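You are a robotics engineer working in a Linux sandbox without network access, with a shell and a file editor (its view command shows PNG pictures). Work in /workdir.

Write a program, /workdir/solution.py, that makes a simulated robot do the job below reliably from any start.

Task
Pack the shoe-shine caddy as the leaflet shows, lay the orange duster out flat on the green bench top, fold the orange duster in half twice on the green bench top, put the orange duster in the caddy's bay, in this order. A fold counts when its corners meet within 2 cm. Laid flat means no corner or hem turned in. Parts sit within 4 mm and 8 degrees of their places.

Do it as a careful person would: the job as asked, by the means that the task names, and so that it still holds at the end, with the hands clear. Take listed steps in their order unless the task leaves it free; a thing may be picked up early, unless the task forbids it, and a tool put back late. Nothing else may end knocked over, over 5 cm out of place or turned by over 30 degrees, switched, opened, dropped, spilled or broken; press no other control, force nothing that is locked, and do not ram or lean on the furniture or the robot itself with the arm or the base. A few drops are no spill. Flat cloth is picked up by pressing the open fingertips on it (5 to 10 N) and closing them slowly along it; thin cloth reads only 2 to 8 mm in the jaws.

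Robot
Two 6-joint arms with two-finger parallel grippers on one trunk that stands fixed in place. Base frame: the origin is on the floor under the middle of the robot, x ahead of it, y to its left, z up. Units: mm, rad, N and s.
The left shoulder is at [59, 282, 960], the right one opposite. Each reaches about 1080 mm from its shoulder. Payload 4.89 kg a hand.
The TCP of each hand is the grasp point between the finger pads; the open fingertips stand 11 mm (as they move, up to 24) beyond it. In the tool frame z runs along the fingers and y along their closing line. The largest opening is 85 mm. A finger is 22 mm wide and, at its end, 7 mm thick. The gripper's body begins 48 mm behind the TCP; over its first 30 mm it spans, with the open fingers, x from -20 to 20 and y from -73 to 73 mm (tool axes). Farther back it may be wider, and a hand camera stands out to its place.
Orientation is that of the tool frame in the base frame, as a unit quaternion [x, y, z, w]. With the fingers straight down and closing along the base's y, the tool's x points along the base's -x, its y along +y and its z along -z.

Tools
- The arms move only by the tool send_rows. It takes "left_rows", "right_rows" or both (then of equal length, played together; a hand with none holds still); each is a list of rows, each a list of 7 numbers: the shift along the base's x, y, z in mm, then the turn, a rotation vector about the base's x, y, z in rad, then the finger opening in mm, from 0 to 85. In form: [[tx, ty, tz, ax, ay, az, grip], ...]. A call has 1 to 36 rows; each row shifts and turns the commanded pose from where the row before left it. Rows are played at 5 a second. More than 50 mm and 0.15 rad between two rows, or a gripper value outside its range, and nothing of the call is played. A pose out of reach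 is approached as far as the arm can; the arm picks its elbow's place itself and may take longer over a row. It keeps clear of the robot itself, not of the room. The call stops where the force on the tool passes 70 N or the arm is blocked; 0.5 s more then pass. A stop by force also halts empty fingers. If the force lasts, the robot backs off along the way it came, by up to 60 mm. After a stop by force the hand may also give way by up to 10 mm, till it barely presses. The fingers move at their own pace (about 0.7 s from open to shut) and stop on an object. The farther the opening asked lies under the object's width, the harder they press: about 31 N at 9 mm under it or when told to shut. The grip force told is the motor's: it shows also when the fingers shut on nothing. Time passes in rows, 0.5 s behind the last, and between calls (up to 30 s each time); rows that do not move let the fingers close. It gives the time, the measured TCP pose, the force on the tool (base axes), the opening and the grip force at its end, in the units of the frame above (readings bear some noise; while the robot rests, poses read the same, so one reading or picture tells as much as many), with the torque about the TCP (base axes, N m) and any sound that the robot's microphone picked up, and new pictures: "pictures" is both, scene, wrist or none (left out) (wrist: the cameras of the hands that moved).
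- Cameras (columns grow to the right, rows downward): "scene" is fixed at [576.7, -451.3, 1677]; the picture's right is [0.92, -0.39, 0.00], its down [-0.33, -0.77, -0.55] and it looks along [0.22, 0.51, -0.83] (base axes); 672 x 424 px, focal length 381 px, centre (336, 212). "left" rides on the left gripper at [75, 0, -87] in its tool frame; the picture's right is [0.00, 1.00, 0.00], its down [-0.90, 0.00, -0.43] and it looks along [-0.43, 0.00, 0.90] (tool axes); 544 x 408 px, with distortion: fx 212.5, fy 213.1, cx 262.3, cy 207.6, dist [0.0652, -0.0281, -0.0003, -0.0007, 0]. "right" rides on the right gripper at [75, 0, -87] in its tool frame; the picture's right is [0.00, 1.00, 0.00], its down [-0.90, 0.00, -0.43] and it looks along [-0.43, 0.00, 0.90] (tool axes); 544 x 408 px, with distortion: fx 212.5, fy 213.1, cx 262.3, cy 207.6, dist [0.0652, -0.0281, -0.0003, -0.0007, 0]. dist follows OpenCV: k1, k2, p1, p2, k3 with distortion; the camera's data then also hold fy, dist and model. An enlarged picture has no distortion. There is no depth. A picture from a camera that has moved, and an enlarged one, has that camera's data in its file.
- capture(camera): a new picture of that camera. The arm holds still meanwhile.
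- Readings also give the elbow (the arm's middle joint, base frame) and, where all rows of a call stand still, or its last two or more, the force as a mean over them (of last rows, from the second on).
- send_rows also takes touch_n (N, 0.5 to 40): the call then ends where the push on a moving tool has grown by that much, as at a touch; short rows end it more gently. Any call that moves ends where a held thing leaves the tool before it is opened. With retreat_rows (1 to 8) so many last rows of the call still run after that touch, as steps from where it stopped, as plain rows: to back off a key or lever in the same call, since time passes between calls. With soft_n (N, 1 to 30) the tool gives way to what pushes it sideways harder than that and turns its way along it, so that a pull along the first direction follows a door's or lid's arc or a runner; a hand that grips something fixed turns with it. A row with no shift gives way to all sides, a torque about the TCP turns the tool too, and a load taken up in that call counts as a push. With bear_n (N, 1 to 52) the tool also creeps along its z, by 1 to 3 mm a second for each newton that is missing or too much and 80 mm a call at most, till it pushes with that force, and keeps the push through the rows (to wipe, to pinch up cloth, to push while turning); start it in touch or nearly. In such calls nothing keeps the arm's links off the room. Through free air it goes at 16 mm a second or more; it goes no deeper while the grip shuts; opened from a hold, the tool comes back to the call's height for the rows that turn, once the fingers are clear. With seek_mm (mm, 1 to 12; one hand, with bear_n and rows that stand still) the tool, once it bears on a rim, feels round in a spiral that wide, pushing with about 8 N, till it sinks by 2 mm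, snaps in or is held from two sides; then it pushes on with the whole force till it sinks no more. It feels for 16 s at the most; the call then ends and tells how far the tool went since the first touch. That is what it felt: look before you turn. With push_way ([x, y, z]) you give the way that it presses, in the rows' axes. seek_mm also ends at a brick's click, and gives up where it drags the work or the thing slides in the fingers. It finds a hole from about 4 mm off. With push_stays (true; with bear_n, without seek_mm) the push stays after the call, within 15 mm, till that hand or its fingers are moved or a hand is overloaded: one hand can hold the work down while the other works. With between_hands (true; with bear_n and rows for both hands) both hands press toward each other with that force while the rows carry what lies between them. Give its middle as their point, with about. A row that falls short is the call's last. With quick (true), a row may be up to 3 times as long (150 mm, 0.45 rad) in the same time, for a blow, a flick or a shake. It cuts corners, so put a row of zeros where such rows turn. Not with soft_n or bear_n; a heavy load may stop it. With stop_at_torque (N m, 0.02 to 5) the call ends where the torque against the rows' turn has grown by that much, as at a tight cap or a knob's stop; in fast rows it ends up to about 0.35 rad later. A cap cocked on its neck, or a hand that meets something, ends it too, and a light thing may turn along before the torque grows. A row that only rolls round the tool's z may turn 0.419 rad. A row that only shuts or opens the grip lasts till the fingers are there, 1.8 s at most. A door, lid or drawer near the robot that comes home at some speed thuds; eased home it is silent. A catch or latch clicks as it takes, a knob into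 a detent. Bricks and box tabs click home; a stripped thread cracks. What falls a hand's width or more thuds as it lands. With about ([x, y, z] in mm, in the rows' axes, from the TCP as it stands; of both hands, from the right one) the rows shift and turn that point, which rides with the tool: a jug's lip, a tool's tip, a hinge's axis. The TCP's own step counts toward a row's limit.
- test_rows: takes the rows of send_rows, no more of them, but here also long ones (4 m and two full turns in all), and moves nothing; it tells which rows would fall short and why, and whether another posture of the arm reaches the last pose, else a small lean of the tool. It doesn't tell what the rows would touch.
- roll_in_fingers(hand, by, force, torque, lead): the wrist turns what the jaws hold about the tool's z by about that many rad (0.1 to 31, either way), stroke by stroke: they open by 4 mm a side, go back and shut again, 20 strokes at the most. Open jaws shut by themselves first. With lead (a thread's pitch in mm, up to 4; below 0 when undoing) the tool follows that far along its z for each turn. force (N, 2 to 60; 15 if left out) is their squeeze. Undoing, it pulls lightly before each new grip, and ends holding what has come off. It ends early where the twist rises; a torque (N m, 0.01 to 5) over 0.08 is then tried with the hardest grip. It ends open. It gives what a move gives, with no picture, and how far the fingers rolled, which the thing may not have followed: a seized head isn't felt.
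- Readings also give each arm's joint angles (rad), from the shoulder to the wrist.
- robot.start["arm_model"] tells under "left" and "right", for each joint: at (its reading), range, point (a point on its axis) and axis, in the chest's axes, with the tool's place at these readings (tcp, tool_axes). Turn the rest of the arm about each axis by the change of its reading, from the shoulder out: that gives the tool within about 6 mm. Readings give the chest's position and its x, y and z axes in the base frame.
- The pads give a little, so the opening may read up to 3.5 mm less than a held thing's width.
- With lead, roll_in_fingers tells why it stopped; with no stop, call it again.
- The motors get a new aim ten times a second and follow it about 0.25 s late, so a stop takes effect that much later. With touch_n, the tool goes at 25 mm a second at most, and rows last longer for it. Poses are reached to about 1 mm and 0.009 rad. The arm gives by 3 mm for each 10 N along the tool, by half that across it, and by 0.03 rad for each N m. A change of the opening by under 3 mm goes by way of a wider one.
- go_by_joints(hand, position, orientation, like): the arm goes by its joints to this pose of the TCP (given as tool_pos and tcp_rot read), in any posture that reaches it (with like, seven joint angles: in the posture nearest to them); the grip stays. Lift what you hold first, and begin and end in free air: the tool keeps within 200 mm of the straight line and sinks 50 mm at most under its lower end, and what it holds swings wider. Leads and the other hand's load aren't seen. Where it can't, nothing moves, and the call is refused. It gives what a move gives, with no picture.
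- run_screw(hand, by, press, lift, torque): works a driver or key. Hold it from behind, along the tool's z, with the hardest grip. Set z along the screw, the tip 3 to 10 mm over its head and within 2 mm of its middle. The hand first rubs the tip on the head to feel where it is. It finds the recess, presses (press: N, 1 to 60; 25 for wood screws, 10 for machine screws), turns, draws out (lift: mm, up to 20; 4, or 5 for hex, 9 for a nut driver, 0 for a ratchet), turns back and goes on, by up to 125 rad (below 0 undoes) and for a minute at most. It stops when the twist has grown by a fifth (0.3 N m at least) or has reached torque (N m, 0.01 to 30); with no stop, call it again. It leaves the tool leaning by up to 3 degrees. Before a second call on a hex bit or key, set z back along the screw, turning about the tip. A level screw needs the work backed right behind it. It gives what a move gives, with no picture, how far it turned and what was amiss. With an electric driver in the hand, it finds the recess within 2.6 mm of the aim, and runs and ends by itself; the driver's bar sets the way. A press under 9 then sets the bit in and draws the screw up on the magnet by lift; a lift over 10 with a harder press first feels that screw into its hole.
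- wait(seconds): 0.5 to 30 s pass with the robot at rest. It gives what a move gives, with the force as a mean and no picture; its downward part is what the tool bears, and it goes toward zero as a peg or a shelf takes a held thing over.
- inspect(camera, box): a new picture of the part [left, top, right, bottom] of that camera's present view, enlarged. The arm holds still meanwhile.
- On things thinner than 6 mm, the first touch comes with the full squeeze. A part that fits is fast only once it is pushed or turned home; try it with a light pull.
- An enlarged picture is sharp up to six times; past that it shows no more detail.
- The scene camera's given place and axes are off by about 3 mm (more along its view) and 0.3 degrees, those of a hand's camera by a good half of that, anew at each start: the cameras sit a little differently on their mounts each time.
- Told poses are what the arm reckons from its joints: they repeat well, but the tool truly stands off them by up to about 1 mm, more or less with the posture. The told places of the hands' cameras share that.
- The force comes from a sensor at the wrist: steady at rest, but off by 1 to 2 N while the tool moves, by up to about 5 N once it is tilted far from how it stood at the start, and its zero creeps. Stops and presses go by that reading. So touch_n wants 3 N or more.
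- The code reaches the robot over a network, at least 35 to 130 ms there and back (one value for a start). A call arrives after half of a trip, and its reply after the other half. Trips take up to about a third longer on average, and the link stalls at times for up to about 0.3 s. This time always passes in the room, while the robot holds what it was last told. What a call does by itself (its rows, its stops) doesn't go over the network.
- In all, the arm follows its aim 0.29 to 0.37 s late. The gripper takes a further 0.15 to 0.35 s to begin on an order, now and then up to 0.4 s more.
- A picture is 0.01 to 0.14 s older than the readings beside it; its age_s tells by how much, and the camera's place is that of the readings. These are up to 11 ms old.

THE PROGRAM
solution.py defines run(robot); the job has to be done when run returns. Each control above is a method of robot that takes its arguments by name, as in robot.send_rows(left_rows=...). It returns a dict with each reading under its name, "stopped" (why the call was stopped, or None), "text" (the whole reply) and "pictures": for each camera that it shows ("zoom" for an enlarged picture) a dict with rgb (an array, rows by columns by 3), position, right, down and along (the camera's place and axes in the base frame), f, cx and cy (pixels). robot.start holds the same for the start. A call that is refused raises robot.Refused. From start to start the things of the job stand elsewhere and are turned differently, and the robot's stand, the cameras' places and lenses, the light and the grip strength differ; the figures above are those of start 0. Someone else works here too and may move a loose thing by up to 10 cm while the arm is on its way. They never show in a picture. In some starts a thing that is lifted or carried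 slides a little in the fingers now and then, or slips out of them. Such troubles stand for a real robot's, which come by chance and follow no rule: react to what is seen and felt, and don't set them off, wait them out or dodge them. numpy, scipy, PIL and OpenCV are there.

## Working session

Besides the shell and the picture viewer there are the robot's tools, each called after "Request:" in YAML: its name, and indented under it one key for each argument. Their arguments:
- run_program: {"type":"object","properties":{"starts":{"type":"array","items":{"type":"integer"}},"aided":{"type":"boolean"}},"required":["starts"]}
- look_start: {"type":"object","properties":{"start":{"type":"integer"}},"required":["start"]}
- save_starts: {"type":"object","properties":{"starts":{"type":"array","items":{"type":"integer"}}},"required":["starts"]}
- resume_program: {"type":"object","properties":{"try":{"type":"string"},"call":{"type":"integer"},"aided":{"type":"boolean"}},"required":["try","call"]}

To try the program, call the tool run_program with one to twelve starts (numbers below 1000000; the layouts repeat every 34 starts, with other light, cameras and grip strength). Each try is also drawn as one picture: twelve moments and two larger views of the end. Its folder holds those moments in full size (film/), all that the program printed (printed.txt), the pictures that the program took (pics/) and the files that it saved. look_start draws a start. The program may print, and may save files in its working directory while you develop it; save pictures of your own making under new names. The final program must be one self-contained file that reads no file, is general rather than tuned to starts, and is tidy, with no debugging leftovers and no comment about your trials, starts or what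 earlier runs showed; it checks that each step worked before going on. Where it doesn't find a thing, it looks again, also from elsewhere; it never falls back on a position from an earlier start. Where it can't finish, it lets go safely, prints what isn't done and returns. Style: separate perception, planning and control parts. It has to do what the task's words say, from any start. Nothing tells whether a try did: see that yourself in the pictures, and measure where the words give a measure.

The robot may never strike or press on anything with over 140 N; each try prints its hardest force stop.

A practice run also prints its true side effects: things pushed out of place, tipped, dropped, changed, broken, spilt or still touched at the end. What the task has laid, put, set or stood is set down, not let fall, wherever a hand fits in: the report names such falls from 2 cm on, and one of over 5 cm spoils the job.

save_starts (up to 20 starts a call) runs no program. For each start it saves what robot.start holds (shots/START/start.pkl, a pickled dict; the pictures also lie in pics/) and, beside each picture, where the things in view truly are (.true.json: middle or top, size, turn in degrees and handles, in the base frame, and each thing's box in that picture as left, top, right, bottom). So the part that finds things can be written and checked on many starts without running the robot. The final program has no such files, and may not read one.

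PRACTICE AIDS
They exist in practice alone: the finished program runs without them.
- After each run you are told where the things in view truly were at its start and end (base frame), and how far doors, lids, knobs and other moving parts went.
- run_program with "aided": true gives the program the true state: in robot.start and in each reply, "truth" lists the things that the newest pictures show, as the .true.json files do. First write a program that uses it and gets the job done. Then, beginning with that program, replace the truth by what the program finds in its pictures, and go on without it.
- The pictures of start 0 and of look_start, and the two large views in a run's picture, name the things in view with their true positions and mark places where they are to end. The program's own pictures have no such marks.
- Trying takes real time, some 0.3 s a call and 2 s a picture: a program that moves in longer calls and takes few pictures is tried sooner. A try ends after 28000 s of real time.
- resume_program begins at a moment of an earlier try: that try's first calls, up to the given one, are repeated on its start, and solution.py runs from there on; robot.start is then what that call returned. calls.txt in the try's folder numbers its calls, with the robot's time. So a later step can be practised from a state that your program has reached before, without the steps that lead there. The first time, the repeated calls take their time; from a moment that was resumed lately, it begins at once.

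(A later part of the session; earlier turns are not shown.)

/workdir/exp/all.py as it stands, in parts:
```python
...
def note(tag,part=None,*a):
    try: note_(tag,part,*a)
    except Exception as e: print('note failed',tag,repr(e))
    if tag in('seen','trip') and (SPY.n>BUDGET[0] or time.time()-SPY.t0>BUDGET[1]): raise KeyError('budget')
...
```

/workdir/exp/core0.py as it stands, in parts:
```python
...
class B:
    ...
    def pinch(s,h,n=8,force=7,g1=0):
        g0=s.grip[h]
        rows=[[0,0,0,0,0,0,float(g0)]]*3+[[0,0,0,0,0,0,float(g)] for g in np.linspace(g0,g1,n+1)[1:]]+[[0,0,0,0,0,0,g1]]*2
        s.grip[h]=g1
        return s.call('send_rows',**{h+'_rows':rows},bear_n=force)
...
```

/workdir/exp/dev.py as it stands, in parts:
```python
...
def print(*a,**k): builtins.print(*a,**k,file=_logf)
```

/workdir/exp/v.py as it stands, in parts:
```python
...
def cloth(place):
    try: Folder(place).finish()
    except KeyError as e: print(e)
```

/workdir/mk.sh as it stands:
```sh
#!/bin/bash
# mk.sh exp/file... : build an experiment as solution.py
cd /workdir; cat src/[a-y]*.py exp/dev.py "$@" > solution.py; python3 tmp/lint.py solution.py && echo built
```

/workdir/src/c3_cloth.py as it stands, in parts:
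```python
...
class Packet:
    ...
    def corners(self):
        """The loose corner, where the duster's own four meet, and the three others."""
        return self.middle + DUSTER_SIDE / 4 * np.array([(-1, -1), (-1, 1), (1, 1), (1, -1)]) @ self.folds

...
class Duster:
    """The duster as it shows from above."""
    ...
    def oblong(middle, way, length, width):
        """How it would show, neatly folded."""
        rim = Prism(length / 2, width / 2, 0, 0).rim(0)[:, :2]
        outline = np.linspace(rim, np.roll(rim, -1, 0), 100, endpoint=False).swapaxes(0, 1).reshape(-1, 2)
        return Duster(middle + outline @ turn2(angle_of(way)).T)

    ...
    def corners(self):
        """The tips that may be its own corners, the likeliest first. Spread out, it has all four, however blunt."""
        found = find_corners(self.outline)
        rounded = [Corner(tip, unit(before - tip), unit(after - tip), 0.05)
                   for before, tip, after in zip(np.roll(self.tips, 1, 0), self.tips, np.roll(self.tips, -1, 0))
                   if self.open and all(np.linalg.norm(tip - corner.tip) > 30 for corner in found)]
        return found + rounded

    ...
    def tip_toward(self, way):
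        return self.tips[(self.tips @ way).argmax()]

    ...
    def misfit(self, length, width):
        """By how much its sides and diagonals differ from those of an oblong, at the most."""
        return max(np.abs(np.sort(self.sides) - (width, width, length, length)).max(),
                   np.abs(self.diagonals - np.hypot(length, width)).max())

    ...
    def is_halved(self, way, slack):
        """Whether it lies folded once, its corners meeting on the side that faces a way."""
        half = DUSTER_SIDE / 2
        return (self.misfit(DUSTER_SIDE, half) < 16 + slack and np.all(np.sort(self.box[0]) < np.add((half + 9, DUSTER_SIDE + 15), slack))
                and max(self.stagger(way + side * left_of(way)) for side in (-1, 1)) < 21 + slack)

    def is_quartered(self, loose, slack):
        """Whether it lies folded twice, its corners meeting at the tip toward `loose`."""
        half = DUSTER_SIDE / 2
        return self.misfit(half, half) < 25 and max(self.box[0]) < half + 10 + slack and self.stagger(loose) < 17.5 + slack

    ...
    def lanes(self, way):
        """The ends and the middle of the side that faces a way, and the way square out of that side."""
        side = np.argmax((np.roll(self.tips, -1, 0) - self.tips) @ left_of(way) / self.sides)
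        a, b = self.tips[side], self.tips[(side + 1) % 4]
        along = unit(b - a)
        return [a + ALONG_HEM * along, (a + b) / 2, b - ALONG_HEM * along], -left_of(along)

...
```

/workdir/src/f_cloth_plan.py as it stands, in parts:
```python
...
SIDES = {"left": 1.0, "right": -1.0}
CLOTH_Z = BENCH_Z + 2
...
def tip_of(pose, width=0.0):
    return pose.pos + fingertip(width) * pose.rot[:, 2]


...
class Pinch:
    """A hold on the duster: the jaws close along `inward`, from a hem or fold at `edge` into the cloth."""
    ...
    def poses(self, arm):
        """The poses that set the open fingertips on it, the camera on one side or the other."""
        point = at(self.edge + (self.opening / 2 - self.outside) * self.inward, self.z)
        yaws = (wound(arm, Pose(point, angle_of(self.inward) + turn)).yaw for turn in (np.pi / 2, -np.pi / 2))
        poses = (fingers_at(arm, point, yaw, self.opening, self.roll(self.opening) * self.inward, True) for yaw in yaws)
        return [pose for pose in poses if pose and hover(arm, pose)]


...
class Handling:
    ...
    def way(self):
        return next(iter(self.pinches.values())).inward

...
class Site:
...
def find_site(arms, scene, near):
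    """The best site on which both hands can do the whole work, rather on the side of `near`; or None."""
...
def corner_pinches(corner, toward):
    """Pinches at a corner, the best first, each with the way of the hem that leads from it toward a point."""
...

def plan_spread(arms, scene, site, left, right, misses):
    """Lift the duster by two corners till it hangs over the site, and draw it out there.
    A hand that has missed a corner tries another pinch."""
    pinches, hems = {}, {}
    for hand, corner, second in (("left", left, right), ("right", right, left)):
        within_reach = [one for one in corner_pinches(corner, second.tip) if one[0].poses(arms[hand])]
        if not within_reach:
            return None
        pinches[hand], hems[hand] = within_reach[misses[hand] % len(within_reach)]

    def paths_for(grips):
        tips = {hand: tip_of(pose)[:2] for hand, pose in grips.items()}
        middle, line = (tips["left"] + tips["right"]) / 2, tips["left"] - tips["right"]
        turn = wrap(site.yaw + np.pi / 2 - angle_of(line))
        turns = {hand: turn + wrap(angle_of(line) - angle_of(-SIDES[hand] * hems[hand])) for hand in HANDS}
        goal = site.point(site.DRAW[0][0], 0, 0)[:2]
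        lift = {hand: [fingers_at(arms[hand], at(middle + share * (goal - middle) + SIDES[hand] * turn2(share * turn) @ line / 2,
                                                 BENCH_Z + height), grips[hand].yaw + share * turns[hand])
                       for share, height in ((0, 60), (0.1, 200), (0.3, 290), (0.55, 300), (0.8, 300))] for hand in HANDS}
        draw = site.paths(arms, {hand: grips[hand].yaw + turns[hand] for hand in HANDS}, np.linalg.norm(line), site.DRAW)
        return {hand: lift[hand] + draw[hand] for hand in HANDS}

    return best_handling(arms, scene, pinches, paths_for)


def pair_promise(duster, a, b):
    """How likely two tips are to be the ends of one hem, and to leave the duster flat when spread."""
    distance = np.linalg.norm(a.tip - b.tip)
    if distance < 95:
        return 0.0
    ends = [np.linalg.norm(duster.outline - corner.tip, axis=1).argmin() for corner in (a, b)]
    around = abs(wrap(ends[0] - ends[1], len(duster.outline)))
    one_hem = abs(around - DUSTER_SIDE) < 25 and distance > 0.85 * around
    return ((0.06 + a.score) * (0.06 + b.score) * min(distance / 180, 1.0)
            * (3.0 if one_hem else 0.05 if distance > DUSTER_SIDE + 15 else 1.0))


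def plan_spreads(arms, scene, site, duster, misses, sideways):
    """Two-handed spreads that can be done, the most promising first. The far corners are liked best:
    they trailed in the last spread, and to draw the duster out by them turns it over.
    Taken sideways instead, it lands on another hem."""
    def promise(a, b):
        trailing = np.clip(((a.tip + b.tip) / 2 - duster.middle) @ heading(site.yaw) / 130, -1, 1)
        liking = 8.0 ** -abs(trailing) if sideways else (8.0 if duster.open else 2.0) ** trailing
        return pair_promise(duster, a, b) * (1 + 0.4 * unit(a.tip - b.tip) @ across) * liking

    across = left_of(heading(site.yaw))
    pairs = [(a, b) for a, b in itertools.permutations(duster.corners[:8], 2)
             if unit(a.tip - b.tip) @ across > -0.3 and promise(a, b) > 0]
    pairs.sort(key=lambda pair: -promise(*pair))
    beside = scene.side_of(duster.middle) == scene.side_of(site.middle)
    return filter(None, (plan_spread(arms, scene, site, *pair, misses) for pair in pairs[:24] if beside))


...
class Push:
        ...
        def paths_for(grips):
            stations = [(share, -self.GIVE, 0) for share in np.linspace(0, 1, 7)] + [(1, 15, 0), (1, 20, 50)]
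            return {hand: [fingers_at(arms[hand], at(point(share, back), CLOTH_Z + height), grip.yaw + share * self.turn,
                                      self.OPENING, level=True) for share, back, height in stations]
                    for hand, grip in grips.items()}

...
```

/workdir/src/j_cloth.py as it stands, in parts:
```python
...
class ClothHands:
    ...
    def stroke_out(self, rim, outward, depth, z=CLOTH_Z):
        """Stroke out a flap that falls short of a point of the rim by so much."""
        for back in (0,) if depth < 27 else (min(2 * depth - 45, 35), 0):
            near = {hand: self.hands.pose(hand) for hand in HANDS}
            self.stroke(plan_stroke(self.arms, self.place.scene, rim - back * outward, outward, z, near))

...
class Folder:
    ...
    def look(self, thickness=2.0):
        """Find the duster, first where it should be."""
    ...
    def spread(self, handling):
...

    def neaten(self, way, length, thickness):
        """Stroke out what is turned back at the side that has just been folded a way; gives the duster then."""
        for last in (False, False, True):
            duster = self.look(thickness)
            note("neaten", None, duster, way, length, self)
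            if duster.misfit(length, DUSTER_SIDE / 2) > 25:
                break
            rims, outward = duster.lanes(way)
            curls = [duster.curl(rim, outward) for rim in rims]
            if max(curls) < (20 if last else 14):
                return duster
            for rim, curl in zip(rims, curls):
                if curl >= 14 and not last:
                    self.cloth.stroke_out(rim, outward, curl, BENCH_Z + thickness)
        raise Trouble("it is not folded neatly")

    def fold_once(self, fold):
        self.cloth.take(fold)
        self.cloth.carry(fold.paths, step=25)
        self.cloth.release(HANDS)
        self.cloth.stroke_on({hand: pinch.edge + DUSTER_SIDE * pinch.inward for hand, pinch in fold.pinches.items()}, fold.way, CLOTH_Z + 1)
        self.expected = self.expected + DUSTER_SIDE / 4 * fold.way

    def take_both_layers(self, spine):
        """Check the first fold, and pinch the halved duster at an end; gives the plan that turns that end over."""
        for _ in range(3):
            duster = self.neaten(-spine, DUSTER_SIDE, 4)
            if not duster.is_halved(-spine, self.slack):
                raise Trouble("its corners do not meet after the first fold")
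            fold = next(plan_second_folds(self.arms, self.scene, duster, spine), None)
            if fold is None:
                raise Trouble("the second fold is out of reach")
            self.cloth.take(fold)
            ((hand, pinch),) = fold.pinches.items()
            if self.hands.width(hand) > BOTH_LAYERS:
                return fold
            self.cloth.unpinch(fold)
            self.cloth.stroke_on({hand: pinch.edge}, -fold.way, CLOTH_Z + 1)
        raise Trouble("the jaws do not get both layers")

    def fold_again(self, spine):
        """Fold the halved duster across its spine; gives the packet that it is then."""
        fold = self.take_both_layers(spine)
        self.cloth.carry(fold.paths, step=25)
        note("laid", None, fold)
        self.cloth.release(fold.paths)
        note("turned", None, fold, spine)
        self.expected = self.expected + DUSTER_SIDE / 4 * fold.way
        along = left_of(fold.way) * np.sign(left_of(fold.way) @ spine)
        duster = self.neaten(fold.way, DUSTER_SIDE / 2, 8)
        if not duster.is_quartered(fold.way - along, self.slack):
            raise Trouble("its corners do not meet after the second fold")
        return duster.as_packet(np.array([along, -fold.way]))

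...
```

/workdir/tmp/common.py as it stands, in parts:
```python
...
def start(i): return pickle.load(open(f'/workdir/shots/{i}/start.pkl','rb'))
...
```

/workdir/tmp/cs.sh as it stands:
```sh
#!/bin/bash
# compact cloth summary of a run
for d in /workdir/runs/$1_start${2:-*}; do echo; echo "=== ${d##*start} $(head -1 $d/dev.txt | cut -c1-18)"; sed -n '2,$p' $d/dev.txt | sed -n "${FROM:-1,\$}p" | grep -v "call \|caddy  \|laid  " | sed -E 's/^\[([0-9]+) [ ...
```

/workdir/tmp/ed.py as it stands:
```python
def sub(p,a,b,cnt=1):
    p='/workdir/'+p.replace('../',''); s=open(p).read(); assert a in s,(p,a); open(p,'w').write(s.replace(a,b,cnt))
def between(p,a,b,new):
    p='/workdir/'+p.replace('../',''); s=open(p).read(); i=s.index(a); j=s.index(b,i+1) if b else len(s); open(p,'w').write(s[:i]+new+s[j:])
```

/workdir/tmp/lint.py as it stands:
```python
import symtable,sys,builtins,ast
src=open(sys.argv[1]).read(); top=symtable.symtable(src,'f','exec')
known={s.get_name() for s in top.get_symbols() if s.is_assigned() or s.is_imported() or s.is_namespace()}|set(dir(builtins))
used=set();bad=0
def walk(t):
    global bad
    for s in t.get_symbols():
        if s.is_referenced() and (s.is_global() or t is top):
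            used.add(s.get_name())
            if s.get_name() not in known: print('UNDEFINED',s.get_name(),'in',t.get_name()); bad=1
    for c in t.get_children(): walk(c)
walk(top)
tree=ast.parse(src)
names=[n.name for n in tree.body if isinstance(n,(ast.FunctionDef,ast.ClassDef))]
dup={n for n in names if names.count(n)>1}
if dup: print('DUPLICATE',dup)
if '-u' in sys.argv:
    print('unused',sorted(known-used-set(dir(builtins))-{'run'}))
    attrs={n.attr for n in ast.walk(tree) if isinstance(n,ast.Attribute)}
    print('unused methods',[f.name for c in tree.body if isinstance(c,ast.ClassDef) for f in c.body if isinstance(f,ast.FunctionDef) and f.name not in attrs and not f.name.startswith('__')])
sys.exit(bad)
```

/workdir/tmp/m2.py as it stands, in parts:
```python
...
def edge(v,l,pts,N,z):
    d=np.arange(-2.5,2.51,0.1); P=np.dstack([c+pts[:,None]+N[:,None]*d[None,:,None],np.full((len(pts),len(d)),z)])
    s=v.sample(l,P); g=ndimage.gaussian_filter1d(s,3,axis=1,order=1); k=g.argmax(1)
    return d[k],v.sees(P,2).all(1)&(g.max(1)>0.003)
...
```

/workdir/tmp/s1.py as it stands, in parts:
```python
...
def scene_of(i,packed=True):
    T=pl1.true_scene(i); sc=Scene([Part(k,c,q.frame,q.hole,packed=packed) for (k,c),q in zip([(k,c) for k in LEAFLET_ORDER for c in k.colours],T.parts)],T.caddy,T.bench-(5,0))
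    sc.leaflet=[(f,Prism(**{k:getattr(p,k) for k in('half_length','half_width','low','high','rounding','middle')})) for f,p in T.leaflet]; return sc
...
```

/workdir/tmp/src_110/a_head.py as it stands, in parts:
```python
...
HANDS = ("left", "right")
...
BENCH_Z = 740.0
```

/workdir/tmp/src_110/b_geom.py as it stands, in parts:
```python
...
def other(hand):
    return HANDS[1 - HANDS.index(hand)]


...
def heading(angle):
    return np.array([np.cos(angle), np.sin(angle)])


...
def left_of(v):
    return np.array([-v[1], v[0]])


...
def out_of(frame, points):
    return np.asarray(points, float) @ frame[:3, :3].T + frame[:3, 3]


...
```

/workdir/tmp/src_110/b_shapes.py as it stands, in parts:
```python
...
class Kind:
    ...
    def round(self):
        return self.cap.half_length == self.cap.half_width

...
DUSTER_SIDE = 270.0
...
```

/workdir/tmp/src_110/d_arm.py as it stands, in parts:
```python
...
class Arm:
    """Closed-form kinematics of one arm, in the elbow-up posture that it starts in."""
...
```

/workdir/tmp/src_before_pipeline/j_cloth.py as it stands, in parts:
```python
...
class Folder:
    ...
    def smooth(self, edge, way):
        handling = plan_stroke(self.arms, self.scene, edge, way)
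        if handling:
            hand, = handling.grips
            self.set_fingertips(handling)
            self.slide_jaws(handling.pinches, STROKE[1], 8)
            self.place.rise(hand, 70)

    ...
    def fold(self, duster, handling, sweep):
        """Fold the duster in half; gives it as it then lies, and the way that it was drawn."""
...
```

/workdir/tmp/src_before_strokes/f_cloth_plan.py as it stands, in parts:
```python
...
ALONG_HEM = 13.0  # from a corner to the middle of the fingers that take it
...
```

```bash
cd /workdir/tmp; python3 - <<'E'
from ed import *
sub('src/f_cloth_plan.py','''        tips = {hand: tip_of(pose)[:2] for hand, pose in grips.items()}
''','''        tips = {hand: pinch.edge + (pinch.taken - 4) * pinch.inward for hand, pinch in pinches.items()}
''')
E
./cs.sh 110 | cut -c1-1500
```

```text
=== 273 bench [630.   0.] 
24 0.3 | l:3 r:1 w2.4 w1.6|48 0.49 | l:2 r:1 w2.4 w3.6|73 0.36 | l:3 r:- w2.8 w3.2|99 0.3 | l:3 r:- w3.2 w11.2|126 0.84 in 41 [-33,-108,-21,-48] z [0,0,12,25] | l:- r:- w2.4 w2.4|155 0.82 in 44 [-20,-108,-5,-34] z [0,21,0,1] | l:- r:0 w2.4 w2.4|179 1.0 in 14 [-4,-10,1,-3] z [0,9,3,0] | wipe 141deg [14]|187 1.0 in 7 [0,-4,1,-4] z [0,10,3,0] |FLAT|
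 l:2 r:3 w2.4 w2.4|207 0.52 box [277,138] |FOLD1 [22,0,13] [-11,2,21] [-6,-5,15] True|
215 0.52 box [277,138] |FOLD1 [9,0,13] [2,0,14] [-6,-5,15] True|
 l:- w6.8|229 0.26 box [137,141] |FOLD2 [0,23,7] SPREAD 42 xy 22 [[-5,19,4],[2,-1,9],[-19,8,37]] True|
238 0.26 box [136,142] |FOLD2 [19,0,0] SPREAD 46 xy 24 [[-5,20,5],[1,-1,9],[-21,12,40]] True|
247 0.26 box [136,141] |FOLD2 [0,0,0] SPREAD 18 xy 10 [[1,-2,8],[-3,1,8],[-9,0,16]] True|
257 0.27 box [137,142] |PUSHED SPREAD 18 xy 9 [[1,-2,8],[-2,2,9],[-8,0,16]] turn 0.00 by [1,60] off [0,-4] 0.03 over -131 -132 z 16|275 0.27 box [140,138] |PUSHED SPREAD 26 xy 15 [[3,-7,5],[0,-6,11],[-5,-14,21]] turn -0.01 by [-173,75] off [23,-27] 0.28 over 35 37 z 1|there is no way to the bay|278 0.27 box [142,139] | l:- w8.0|[288 678 r1372] weighed [-0.5 -0.6 -0.8]|294 0.19 |GAVE UP KeyError('budget')|real 1415.9835088253021|
=== 274 bench [930. 100.] 
24 0.37 | l:3 r:1 w2.4 w4.8|51 0.52 | l:3 r:0 w2.4 w2.4|75 0.98 in 12 [-5,-5,5,-7] z [10,0,2,10] | l:2 r:1 w2.4 w2.4|99 1.0 in 5 [-2,-3,5,-1] z [0,20,8,0] |FLAT|
 l:3 r:0 w2.9 w2.4|120 0.51 box [286,139] |FOLD1 [22,0,23] [-15,30,23] [-8,9,1] True|
134 0.52 box [287,140] |FOLD1 [0,0,0] [11,15,17] [-8,11,1] True|
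 l:- w3.2|145 0.31 |FOLD2 [0,89,0] SPREAD 135 xy 135 [[-134,-8,4],[-7,6,10],[-15,-12,16]] False|
it is not folded neatly|148 0.31 | l:- r:- w2.4 w2.9|178 0.49 | l:- r:- w2.9 w3.5|203 0.65 | l:3 r:0 w2.4 w1.9|227 0.98 in 10 [-4,-4,-9,-6] z [13,0,0,24] |FLAT|
 l:2 r:1 w2.4 w1.9|248 0.51 box [280,139] |FOLD1 [0,0,0] [-3,-4,1] [17,-13,15] True|
 l:- w6.4|259 0.27 box [142,140] |FOLD2 [8,34,20] SPREAD 26 xy 23 [[0,0,0],[-6,3,2],[-16,16,13]] True|
282 0.28 box [143,139] |FOLD2 [0,0,13] SPREAD 22 xy 20 [[0,0,0],[-6,-1,2],[-19,4,9]] True|
292 0.27 box [139,144] |PUSHED SPREAD 22 xy 20 [[0,0,0],[-7,-1,2],[-20,4,9]] turn 0.73 by [-159,50] off [16,9] -0.12 over 20 10 z 13|298 0.28 box [139,143] |PUSHED SPREAD 23 xy 21 [[0,0,0],[-7,-1,2],[-20,4,10]] turn 0.12 by [-16,0] off [6,1] -0.02 over 35 25 z 12|stopped in row 10 (left hand): the force on the tool changed by as much as was asked; the commanded pose now lies on the row's line,as far along as the tool got|305 0.28 box [140,145] | l:- w4.0|[315 764 r1391] weighed [-0.3 -0.1 -0.9]|321 0.31 |GAVE UP KeyError('budget')|real 1429.170726776123|
=== 275 bench [780.  50.] 
24 0.28 | l:3 r:- w2.0 w3.2|49 0.85 in 43 [-141,-29,-15,-22] z [15,0,0,20] | l:2 r:- w2.3 w2.3|80 0.96 in 31 [-25,-52,1,1] z [12,26,8,0] | l:3 r:2 w2.3 w2.3|113 0.98 in 7 [-8,-18,0,-3] z [12,25,0,0] |FLAT|
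 l:0 r:1 w2.3 w2.0|132 0.52 box [281,138] |FOLD1 [19,0,0] [-4,3,2] [3,-8,1] True|
140 0.52 box [281,137] |FOLD1 [0,0,0] [-5,-4,0] [3,-8,1] True|
 l:- w11.5|151 0.28 box [145,141] |FOLD2 [0,19,16] SPREAD 36 xy 30 [[-4,-5,0],[-23,-2,11],[-30,0,19]] False|
167 0.28 box [144,141] |FOLD2 [18,14,0] SPREAD 33 xy 27 [[-3,-4,0],[-22,-2,12],[-27,-1,19]] True|
183 0.27 box [145,141] |FOLD2 [17,14,0] SPREAD 32 xy 27 [[-5,-5,0],[-24,-3,11],[-27,-2,17]] False|
199 0.28 box [144,141] |FOLD2 [0,14,0] SPREAD 31 xy 26 [[-5,-5,0],[-24,-3,10],[-26,-3,16]] True|
209 0.28 box [145,142] |PUSHED SPREAD 29 xy 25 [[-4,-6,0],[-22,-5,10],[-24,-6,16]] turn 0.00 by [10,59] off [-2,-6] 0.03 over -134 -140 z 0|215 0.28 box [140,145] |PUSHED SPREAD 37 xy 26 [[5,-3,12],[-19,-11,23],[-20,-12,29]] turn 0.14 by [-165,75] off [17,-15] 0.15 over 34 30 z -4|stopped in row 9 (left hand): the force on the tool changed by as much as was asked; the commanded pose now lies on the row's line,as far along as the tool got|GAVE UP Trouble('stopped in row 3 (left hand): the force on the tool passed its limit at 76 N (the readings are from after the stop); the commanded pose is now the measured one')|real 889.2712378501892|
=== 276 bench [730. 100.] 
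26 0.3 | l:0 r:- w2.8 w1.5|53 0.4 | l:0 r:- w0.0 w10.5|LOST|70 0.4 | l:- r:1 w2.8 w3.5|96 0.3 | l:- r:- w3.5 w4.0|119 0.36 | l:0 r:- w2.8 w4.0|153 0.49 | l:1 r:2 w2.5 w3.5|185 0.97 in 17 [0,-4,-18,-17] z [2,0,10,0] | l:0 r:3 w2.8 w2.8|217 0.98 in 18 [-3,3,-17,-20] z [13,11,6,19] | wipe -145deg [18]|225 1.0 in 8 [-3,1,-4,-5] z [13,11,6,19] |FLAT|
 l:1 r:2 w2.5 w2.5|248 0.48 box [282,137] |FOLD1 [27,25,77] [-17,44,30] [76,-8,15] False|
283 0.52 box [287,148] |GAVE UP KeyError('budget')|real 1362.7218964099884|
=== 277 bench [880.  50.] 
24 0.44 | l:0 r:2 w2.2 w2.2|51 0.42 | l:1 r:2 w2.2 w1.9|81 0.55 | l:1 r:2 w3.3 w1.9|104 1.0 in 17 [2,0,-16,-14] z [2,0,2,0] | l:0 r:3 w2.2 w4.8|132 0.98 in 14 [-7,0,-9,-12] z [9,12,0,15] | wipe -141deg [14]|140 1.0 in 6 [-6,1,2,0] z [10,12,0,15] |FLAT|
 l:1 r:2 w1.5 w2.2|159 0.52 box [279,138] |FOLD1 [0,0,0] [15,-23,1] [-2,6,1] True|
 l:- w3.7|171 0.24 box [129,141] |FOLD2 [27,55,43] SPREAD 79 xy 68 [[-21,15,1],[-61,35,40],[-45,26,51]] True|
215 0.26 box [142,151] |FOLD2 [83,0,0] SPREAD 50 xy 50 [[-17,29,2],[-7,50,3],[20,30,33]] False|
231 0.27 box [144,153] |FOLD2 [0,37,0] SPREAD 57 xy 52 [[35,-12,0],[-6,24,2],[27,39,25]] False|
247 0.27 |FOLD2 [0,11,0] SPREAD 54 xy 54 [[38,-11,0],[-6,24,2],[38,17,5]] False|
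it is not folded neatly|250 0.27 | l:3 w2.2|[258 572 r1108] weighed [-0.5 -0.3 0.1]|264 0.33 | l:- r:- w2.2 w8.1|283 0.29 | l:0 r:- w1.1 w2.2|LOST|306 0.46 |GAVE UP KeyError('budget')|real 1430.8691947460175|
=== 278 bench [580. 150.] 
24 0.26 box [158,173] | l:3 r:- w3.1 w7.1|49 0.42 | l:2 r:- w2.4 w4.1|80 0.74 | l:3 r:0 w2.7 w2.4|107 0.99 in 5 [2,4,-1,4] z [8,0,0,12] |FLAT|
 l:2 r:1 w2.4 w2.4|128 0.52 box [278,137] |FOLD1 [0,0,0] [0,2,1] [-1,-2,4] True|
 l:- w4.4|142 0.27 box [143,139] |FOLD2 [0,19,0] SPREAD 17 xy 17 [[1,-17,2],[-1,-17,4],[-5,-3,6]] True|
152 0.27 box [143,138] |FOLD2 [0,0,9] SPREAD 17 xy 17 [[1,-17,1],[-1,-16,3],[-4,-3,9]] True|
162 0.27 box [139,144] |PUSHED SPREAD 16 xy 16 [[2,-16,1],[0,-16,3],[-4,-3,9]] turn 0.00 by [0,60] off [2,-4] -0.02 over -184 -190 z 15|168 0.26 box [140,140] |PUSHED SPREAD 13 xy 9 [[-2,0,2],[-2,9,6],[-6,8,9]] turn 0.02 by [-224,75] off [20,-13] 0.09 over 27 21 z -2|there is no way to the bay|171 0.26 box [142,141] | l:- w3.1|[182 447 r950] weighed [-0.2 -0.3 -0.9]|188 0.24 | l:2 r:- w2.4 w4.1|205 0.31 | l:2 r:0 w2.7 w2.4|233 0.4 | l:1 r:0 w2.7 w2.4|262 0.47 |GAVE UP KeyError('budget')|real 1447.4653346538544|
=== 279 bench [830.  50.] 
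24 0.3 | l:3 r:0 w2.4 w8.4|49 0.49 | l:3 r:2 w2.4 w2.0|LOST|71 0.43 | l:- r:- w2.4 w8.4|97 0.5 | l:0 r:3 w2.4 w2.8|121 0.96 in 23 [-6,0,-19,-35] z [6,0,5,17] | wipe -140deg [23]|129 0.97 in 13 [-6,0,-7,-22] z [6,0,5,21] | wipe -140deg [13]|137 0.97 in 12 [-6,0,-6,-20] z [6,0,5,21] | l:1 r:2 w2.0 w2.0|165 1.0 in 18 [2,3,-13,-21] z [0,5,0,0] | l:1 r:2 w2.4 w2.4|190 0.99 in 18 [-3,2,-14,-19] z [0,4,0,0] | wipe -44deg [18]|198 0.99 in 17 [-3,2,-15,-18] z [0,4,0,0] | wipe -44deg [17]|206 0.99 in 17 [-3,2,-15,-18] z [0,4,0,0] | l:0 r:3 w2.4 w2.4|238 0.97 in 20 [-1,4,-16,-28] z [11,5,10,21] | wipe -141deg [20]|246 0.98 in 14 [-1,4,-8,-20] z [11,5,10,23] | wipe -141deg [14]|254 0.96 in 8 [0,5,-16,-12] z [11,5,10,22] |FLAT|
 l:1 r:2 w2.0 w2.0|276 0.52 box [290,143] |FOLD1 [0,0,0] [17,-1,5] [10,-6,10] False|
it is not folded neatly|279 0.52 box [291,144] | l:- r:- w2.4 w2.4|304 0.57 |GAVE UP KeyError('budget')|real 1383.3868482112885|
=== 281 bench [630. 100.] 
24 0.29 | l:0 r:- w1.6 w1.6|LOST|40 0.35 | l:- r:- w3.1 w4.3|67 0.3 | l:2 r:3 w2.8 w2.5|89 0.83 in 36 [-45,-46,-72,-10] z [0,0,0,15] | l:1 r:0 w2.5 w2.8|113 0.96 in 24 [-27,-28,1,-3] z [0,2,13,1] | wipe 143deg [24]|121 0.98 in 15 [-18,-21,0,-2] z [0,20,13,1] | wipe 143deg [15]|129 0.98 in 14 [-14,-20,1,-1] z [0,23,13,1] | l:0 r:3 w2.5 w2.5|151 0.98 in 11 [-16,-19,-4,-2] z [0,24,14,0] | wipe 45deg [11]|159 0.99 in 10 [-13,-17,-1,0] z [0,24,13,0] |FLAT|
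 l:1 r:2 w0.0 w1.9|LOST|176 0.96 in 16 [-15,-19,-7,0] z [0,17,7,0] | l:1 r:2 w2.8 w2.8|209 0.98 in 21 [-20,-20,-2,-1] z [10,0,11,12] | wipe 145deg [21]|217 0.99 in 19 [-18,-18,-3,-1] z [10,0,12,12] | wipe 145deg [19]|225 0.99 in 18 [-18,-18,-3,0] z [10,0,12,12] | l:3 r:2 w2.8 w2.5|247 0.99 in 13 [-14,-17,-1,4] z [0,14,9,9] | wipe -44deg [13]|255 1.0 in 6 [-5,-8,0,3] z [0,18,9,8] |FLAT|
 l:0 r:1 w2.5 w8.4|274 0.51 box [278,137] |FOLD1 [0,0,33] [2,-3,2] [-14,-15,8] True|
289 0.52 box [278,137] |FOLD1 [0,0,0] [2,-3,2] [-8,-11,3] True|
 l:- w6.5|300 0.27 box [139,141] |GAVE UP KeyError('budget')|real 1386.51859664917|
=== 282 bench [830. 100.] 
24 0.34 | l:3 r:2 w2.3 w2.3|50 0.94 in 12 [0,-5,-2,-2] z [0,3,9,0] | l:0 r:1 w2.3 w3.1|72 1.0 in 5 [6,5,4,3] z [3,0,2,6] |FLAT|
 l:3 r:2 w2.0 w2.7|96 0.52 box [278,141] |FOLD1 [32,0,0] [-4,11,4] [2,-2,6] True|
110 0.53 box [279,140] |FOLD1 [0,0,0] [0,10,2] [3,-3,6] True|
 l:- w6.2|121 0.28 box [140,140] |FOLD2 [0,15,16] SPREAD 23 xy 20 [[-10,0,2],[-20,1,11],[-5,8,13]] True|
137 0.27 box [139,141] |FOLD2 [0,0,0] SPREAD 18 xy 15 [[-10,-1,2],[-15,-4,10],[-5,5,10]] True|
147 0.3 box [143,156] |PUSHED SPREAD 39 xy 38 [[-10,0,2],[-31,-22,7],[-17,-15,8]] turn 0.61 by [-218,100] off [25,0] -0.18 over 4 2 z 0|153 0.29 box [143,152] |PUSHED SPREAD 38 xy 38 [[15,6,1],[32,20,6],[22,20,6]] turn 0.18 by [-25,0] off [12,3] -0.11 over 23 19 z -7|stopped in row 9 (left hand): the force on the tool changed by as much as was asked; the commanded pose now lies on the row's line,as far along as the tool got|160 0.29 box [144,154] | l:- r:- w0.0 w3.5|LOST|178 0.28 box [140,150] | l:- r:- w3.9 w9.0|205 0.2 | l:- r:- w4.3 w5.1|232 0.4 | l:- r:3 w3.5 w2.3|259 0.6 | l:1 r:0 w2.3 w2.3|286 0.98 in 5 [-6,-3,5,3] z [0,9,0,0] |FLAT|
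 l:2 r:3 w2.3 w2.3|310 0.51 box [278,139] |GAVE UP KeyError('budget')|real 1444.1968274116516|
=== 283 bench [980.   0.] 
24 0.33 | l:3 r:2 w2.6 w1.9|41 0.61 | l:0 r:1 w2.6 w2.6|64 1.0 in 6 [2,-3,-5,0] z [4,13,0,12] |FLAT|
 l:3 r:2 w2.6 w2.6|84 0.51 box [278,138] |FOLD1 [11,0,0] [-4,3,7] [-12,0,15] True|
 l:- w6.4|95 0.27 box [143,141] |FOLD2 [0,17,15] SPREAD 22 xy 21 [[4,7,1],[-2,2,2],[-16,-2,5]] True|
111 0.28 box [142,142] |FOLD2 [0,0,0] SPREAD 21 xy 21 [[4,6,1],[-2,2,2],[-15,-4,4]] True|
121 0.27 box [142,142] |PUSHED SPREAD 21 xy 21 [[3,4,2],[-3,1,3],[-16,-6,5]] turn 0.41 by [-128,50] off [12,0] -0.08 over 25 23 z -6|SCOOPED SPREAD 22 xy 22 l w3.8 lean 1.35 psi -0.86 depth [30,23,32,27]| drawn SPREAD 22 xy 21 3.8|133 0.25 box [140,143] |STOWED SPREAD 28 xy 28 [[-4,6,2],[-28,-2,3],[-2,7,3]] turn 0.1 low 39 wall -14 box [140,143] mis 17 skew 2 True|DONE|
139 0.25 box [142,146] | l:- w3.8|[152 383 r688] weighed [-0.3 0.2 -0.2]|159 0.19 | l:- w2.9|[166 421 r803] weighed [-0.2 -0.3 0.3]|172 0.21 | l:0 w2.9|[179 452 r884] weighed [-0.3 -0. -0.1]|185 0.3 | l:1 r:- w1.6 w2.9|208 0.57 | l:2 r:3 w1.9 w3.2|235 0.87 in 32 [0,-65,-2,-55] z [3,3,10,2] | l:1 r:0 w2.6 w2.6|259 1.0 in 5 [1,-4,4,2] z [3,13,4,0] |FLAT|
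 l:2 r:3 w2.6 w2.6|282 0.52 box [282,138] |GAVE UP KeyError('budget')|real 1354.8013315200806|
=== 286 bench [880. 100.] 
24 0.36 | l:3 r:2 w2.3 w2.3|46 0.89 in 26 [2,-20,-22,4] z [0,3,2,0] | l:0 r:1 w2.3 w2.3|70 1.0 in 5 [3,-2,5,4] z [3,13,3,7] |FLAT|
 l:3 r:2 w2.1 w2.3|92 0.51 box [279,137] |FOLD1 [0,0,6] [4,8,3] [5,-9,3] True|
 l:- w2.3|103 0.26 box [141,139] |FOLD2 [0,67,73] SPREAD 66 xy 50 [[-6,-3,4],[5,13,11],[-40,35,42]] True|
132 0.26 box [140,142] |FOLD2 [74,56,0] SPREAD 45 xy 45 [[-5,3,5],[27,30,7],[13,2,13]] True|
160 0.27 box [149,138] |FOLD2 [13,31,0] SPREAD 89 xy 89 [[-4,2,3],[71,42,6],[15,3,10]] False|
176 0.28 |FOLD2 [0,0,26] SPREAD 105 xy 104 [[-4,1,2],[15,3,11],[76,59,12]] False|
it is not folded neatly|178 0.28 | l:- w6.1|[185 412 r780] weighed [-0.3 -0.2 0.8]|191 0.24 | l:0 r:2 w0.0 w2.1|LOST|208 0.27 | l:0 r:- w5.7 w2.1|stopped in row 6 (left hand): the force on the tool passed its limit at 70 N (the readings are from after the stop); the commanded pose is now the measured one|226 0.29 | l:- r:2 w3.6 w2.7|242 0.27 | l:- r:2 w4.8 w2.7|265 0.28 |GAVE UP KeyError('budget')|real 1373.712196111679|
=== 289 bench [780. 150.] 
24 0.27 box [169,157] | l:0 r:1 w2.4 w0.0|LOST|38 0.29 box [186,166] | l:0 r:3 w2.4 w2.4|62 0.91 in 43 [4,7,-55,-13] z [0,2,0,0] | l:1 r:2 w2.4 w2.4|86 0.99 in 6 [2,3,-5,2] z [7,10,8,0] |FLAT|
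 l:0 r:3 w2.4 w2.4|106 0.51 box [286,140] |FOLD1 [0,0,9] [6,9,17] [-14,-6,17] True|
 l:- w3.2|117 0.27 box [145,140] |FOLD2 [0,18,15] SPREAD 31 xy 30 [[-13,3,3],[-9,-14,5],[-29,-9,10]] False|
133 0.27 box [143,142] |FOLD2 [0,9,0] SPREAD 34 xy 32 [[-13,3,3],[-9,-14,5],[-29,-16,12]] True|
143 0.27 box [142,142] |PUSHED SPREAD 34 xy 33 [[-8,-15,3],[-12,1,5],[-27,-19,11]] turn 0.74 by [-172,50] off [4,9] -0.11 over 32 35 z -4|SCOOPED SPREAD 33 xy 33 l w4.1 lean 1.35 psi -0.65 depth [33,27,20,28]| drawn SPREAD 33 xy 33 4.1|155 0.27 box [139,146] |STOWED SPREAD 34 xy 32 [[-7,-11,2],[-10,-4,3],[-30,-12,9]] turn -0.1 low 34 wall -7 box [139,146] mis 6 skew 0 True|DONE|
164 0.27 box [140,147] | l:- w6.5|[174 409 r752] weighed [-0.6 0.3 0.1]|181 0.19 | l:- w3.5|[188 442 r851] weighed [0.1 0.4 0.2]|194 0.18 | l:- w3.5|[202 476 r974] weighed [-0.8 -0.4 0.6]|208 0.14 | l:- w6.5|[215 506 r1068] weighed [-0.1 0.1 0.1]|221 0.22 | l:- r:- w2.7 w3.2|245 0.36 | l:- r:3 w4.1 w2.4|269 0.4 |GAVE UP KeyError('budget')|real 1366.1773519515991|
```

```bash
cd /workdir/tmp; python3 - <<'E'
from ed import *
between('src/f_cloth_plan.py','''def plan_spread(arms, scene, site, left, right, misses):''','''    def paths_for(grips):
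        tips =''','''def plan_spread(arms, scene, site, pinches, hems):
    """Lift the duster by two pinches till it hangs over the site, and draw it out there.
    The hems that lead from them are turned to face each other."""
''')
sub('src/f_cloth_plan.py','''def pair_promise(duster, a, b):''','''def plan_spread_by_corners(arms, scene, site, left, right, misses):
    """A hand that has missed a corner tries another pinch."""
    pinches, hems = {}, {}
    for hand, corner, second in (("left", left, right), ("right", right, left)):
        within_reach = [one for one in corner_pinches(corner, second.tip) if one[0].poses(arms[hand])]
        if not within_reach:
            return None
        pinches[hand], hems[hand] = within_reach[misses[hand] % len(within_reach)]
    return plan_spread(arms, scene, site, pinches, hems)


def plan_unfolding(arms, scene, site, duster, spine):
    """Spread the halved duster by its top corners. Both pads come down on the top layer, and so leave the other."""
    hems = {hand: -SIDES[hand] * left_of(spine) for hand in HANDS}
    pinches = {hand: Pinch(duster.tip_toward(-spine - hem) + (ALONG_HEM + 5) * hem, spine, outside=-12.0, force=6.0, z=CLOTH_Z + 1)
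               for hand, hem in hems.items()}
    return plan_spread(arms, scene, site, pinches, hems)


def pair_promise(duster, a, b):''')
sub('src/f_cloth_plan.py','(plan_spread(arms, scene, site, *pair, misses)','(plan_spread_by_corners(arms, scene, site, *pair, misses)')
between('src/j_cloth.py','''    def neaten(self, way, length, thickness):''','''    def fold_once(self, fold):''','''    def neaten(self, way, length, thickness):
        """Stroke out what is turned back at the side that has just been folded a way.
        Gives the duster then, and whether that side lies smooth."""
        for last in (False, False, True):
            duster = self.look(thickness)
            note("neaten", None, duster, way, length, self)
            if duster.misfit(length, DUSTER_SIDE / 2) > 25:
                return duster, False
            rims, outward = duster.lanes(way)
            curls = [duster.curl(rim, outward) for rim in rims]
            if max(curls) < 14 or last:
                return duster, max(curls) < 20
            for rim, curl in zip(rims, curls):
                if curl >= 14:
                    self.cloth.stroke_out(rim, outward, curl, BENCH_Z + thickness)

''')
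sub('src/j_cloth.py','''            duster = self.neaten(-spine, DUSTER_SIDE, 4)
            if not duster.is_halved(-spine, self.slack):
                raise''','''            duster, smooth = self.neaten(-spine, DUSTER_SIDE, 4)
            if not (smooth and duster.is_halved(-spine, self.slack)):
                if unfolding := plan_unfolding(self.arms, self.scene, self.site, duster, spine):
                    self.spread(unfolding)
                raise''')
sub('src/j_cloth.py','''        duster = self.neaten(fold.way, DUSTER_SIDE / 2, 8)
        if not duster.is_quartered(fold.way - along, self.slack):''','''        duster, smooth = self.neaten(fold.way, DUSTER_SIDE / 2, 8)
        if not (smooth and duster.is_quartered(fold.way - along, self.slack)):''')
E
sed -n '/^def plan_spread(/,/^def plan_spread_by/p' ../src/f_cloth_plan.py; cat > uf.py <<'E'
from s1 import *
for i in map(int,sys.argv[1:]):
    sc=scene_of(i); s=start(i); arms={h:Arm(s,h) for h in HANDS}
    site=find_site(arms,sc,out_of(sc.caddy,(-30,290,0))[:2]); sp=heading(site.yaw)
    u=plan_unfolding(arms,sc,site,Duster.oblong(site.middle-50*sp,sp,135,270),sp)
    print(i,site.middle,u and {h:(p.edge.round(),round(u.grips[h].yaw,1)) for h,p in u.pinches.items()},flush=True)
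E
(python3 uf.py 0 1 2 3 4 > o1.txt & python3 uf.py 6 11 12 13 17 >o2.txt; wait); cat o1.txt o2.txt; cd ..; ./mk.sh exp/all.py exp/cl.py
```

```text
def plan_spread(arms, scene, site, pinches, hems):
    """Lift the duster by two pinches till it hangs over the site, and draw it out there.
    The hems that lead from them are turned to face each other."""
    def paths_for(grips):
        tips = {hand: pinch.edge + (pinch.taken - 4) * pinch.inward for hand, pinch in pinches.items()}
        middle, line = (tips["left"] + tips["right"]) / 2, tips["left"] - tips["right"]
        turn = wrap(site.yaw + np.pi / 2 - angle_of(line))
        turns = {hand: turn + wrap(angle_of(line) - angle_of(-SIDES[hand] * hems[hand])) for hand in HANDS}
        goal = site.point(site.DRAW[0][0], 0, 0)[:2]
        lift = {hand: [fingers_at(arms[hand], at(middle + share * (goal - middle) + SIDES[hand] * turn2(share * turn) @ line / 2,
                                                 BENCH_Z + height), grips[hand].yaw + share * turns[hand])
                       for share, height in ((0, 60), (0.1, 200), (0.3, 290), (0.55, 300), (0.8, 300))] for hand in HANDS}
        draw = site.paths(arms, {hand: grips[hand].yaw + turns[hand] for hand in HANDS}, np.linalg.norm(line), site.DRAW)
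        return {hand: lift[hand] + draw[hand] for hand in HANDS}

    return best_handling(arms, scene, pinches, paths_for)


def plan_spread_by_corners(arms, scene, site, left, right, misses):
0 [ 818. -260.] {'left': (array([ 675., -176.]), np.float64(-1.3)), 'right': (array([ 733., -402.]), np.float64(1.8))}
1 [543. 290.] {'left': (array([458., 432.]), np.float64(1.3)), 'right': (array([400., 206.]), np.float64(1.3))}
2 [793. 365.] {'left': (array([746., 524.]), np.float64(1.1)), 'right': (array([634., 319.]), np.float64(1.1))}
3 [643. 315.] {'left': (array([558., 457.]), np.float64(1.3)), 'right': (array([500., 231.]), np.float64(1.3))}
4 [593. 365.] {'left': (array([508., 507.]), np.float64(1.3)), 'right': (array([450., 281.]), np.float64(1.3))}
6 [518. 390.] {'left': (array([433., 532.]), np.float64(1.3)), 'right': (array([375., 306.]), np.float64(1.3))}
11 [818. 240.] {'left': (array([733., 382.]), np.float64(1.3)), 'right': (array([675., 156.]), np.float64(1.3))}
12 [493. 340.] {'left': (array([376., 457.]), np.float64(1.6)), 'right': (array([376., 223.]), np.float64(1.6))}
13 [793. 390.] {'left': (array([746., 549.]), np.float64(1.1)), 'right': (array([634., 344.]), np.float64(1.1))}
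17 [668. 415.] {'left': (array([621., 574.]), np.float64(1.1)), 'right': (array([509., 369.]), np.float64(1.1))}
DUPLICATE {'job'}
built
```

```bash
cd /workdir; ./mk.sh exp/all.py exp/cl.py; wc -l solution.py src/*.py; cat exp/cl.py
```

```text
DUPLICATE {'job'}
built
  3366 solution.py
    19 src/a_head.py
   255 src/b_geom.py
   125 src/b_shapes.py
   150 src/c1_see.py
   269 src/c2_things.py
   204 src/c2_z_stray.py
   320 src/c3_cloth.py
    76 src/d_arm.py
   415 src/e_plan.py
   486 src/f_cloth_plan.py
   103 src/g_control.py
   189 src/h_work.py
   225 src/i_pack.py
   391 src/j_cloth.py
    17 src/z_main.py
  6610 total
import json
BUDGET=[1500,1350]
def vary(F): pass
def job(place):
    T={}
    for c in ('scene','left','right'):
        for s in (START%34,START%34+34):
            for t in json.load(open(f'/workdir/shots/{s}/pics/000_{c}.true.json'))['things']: T[t['name']]=t
    for p,hole in zip(place.scene.parts,[h for k in LEAFLET_ORDER for h in k.holes]):
        p.hole=hole; t=T.get(p.name)
        if t: p.frame=frame_at((*t['centre'][:2],740),np.radians(t['yaw']))
    while True:
        F=Folder(place); vary(F); F.finish(); print('DONE')
```

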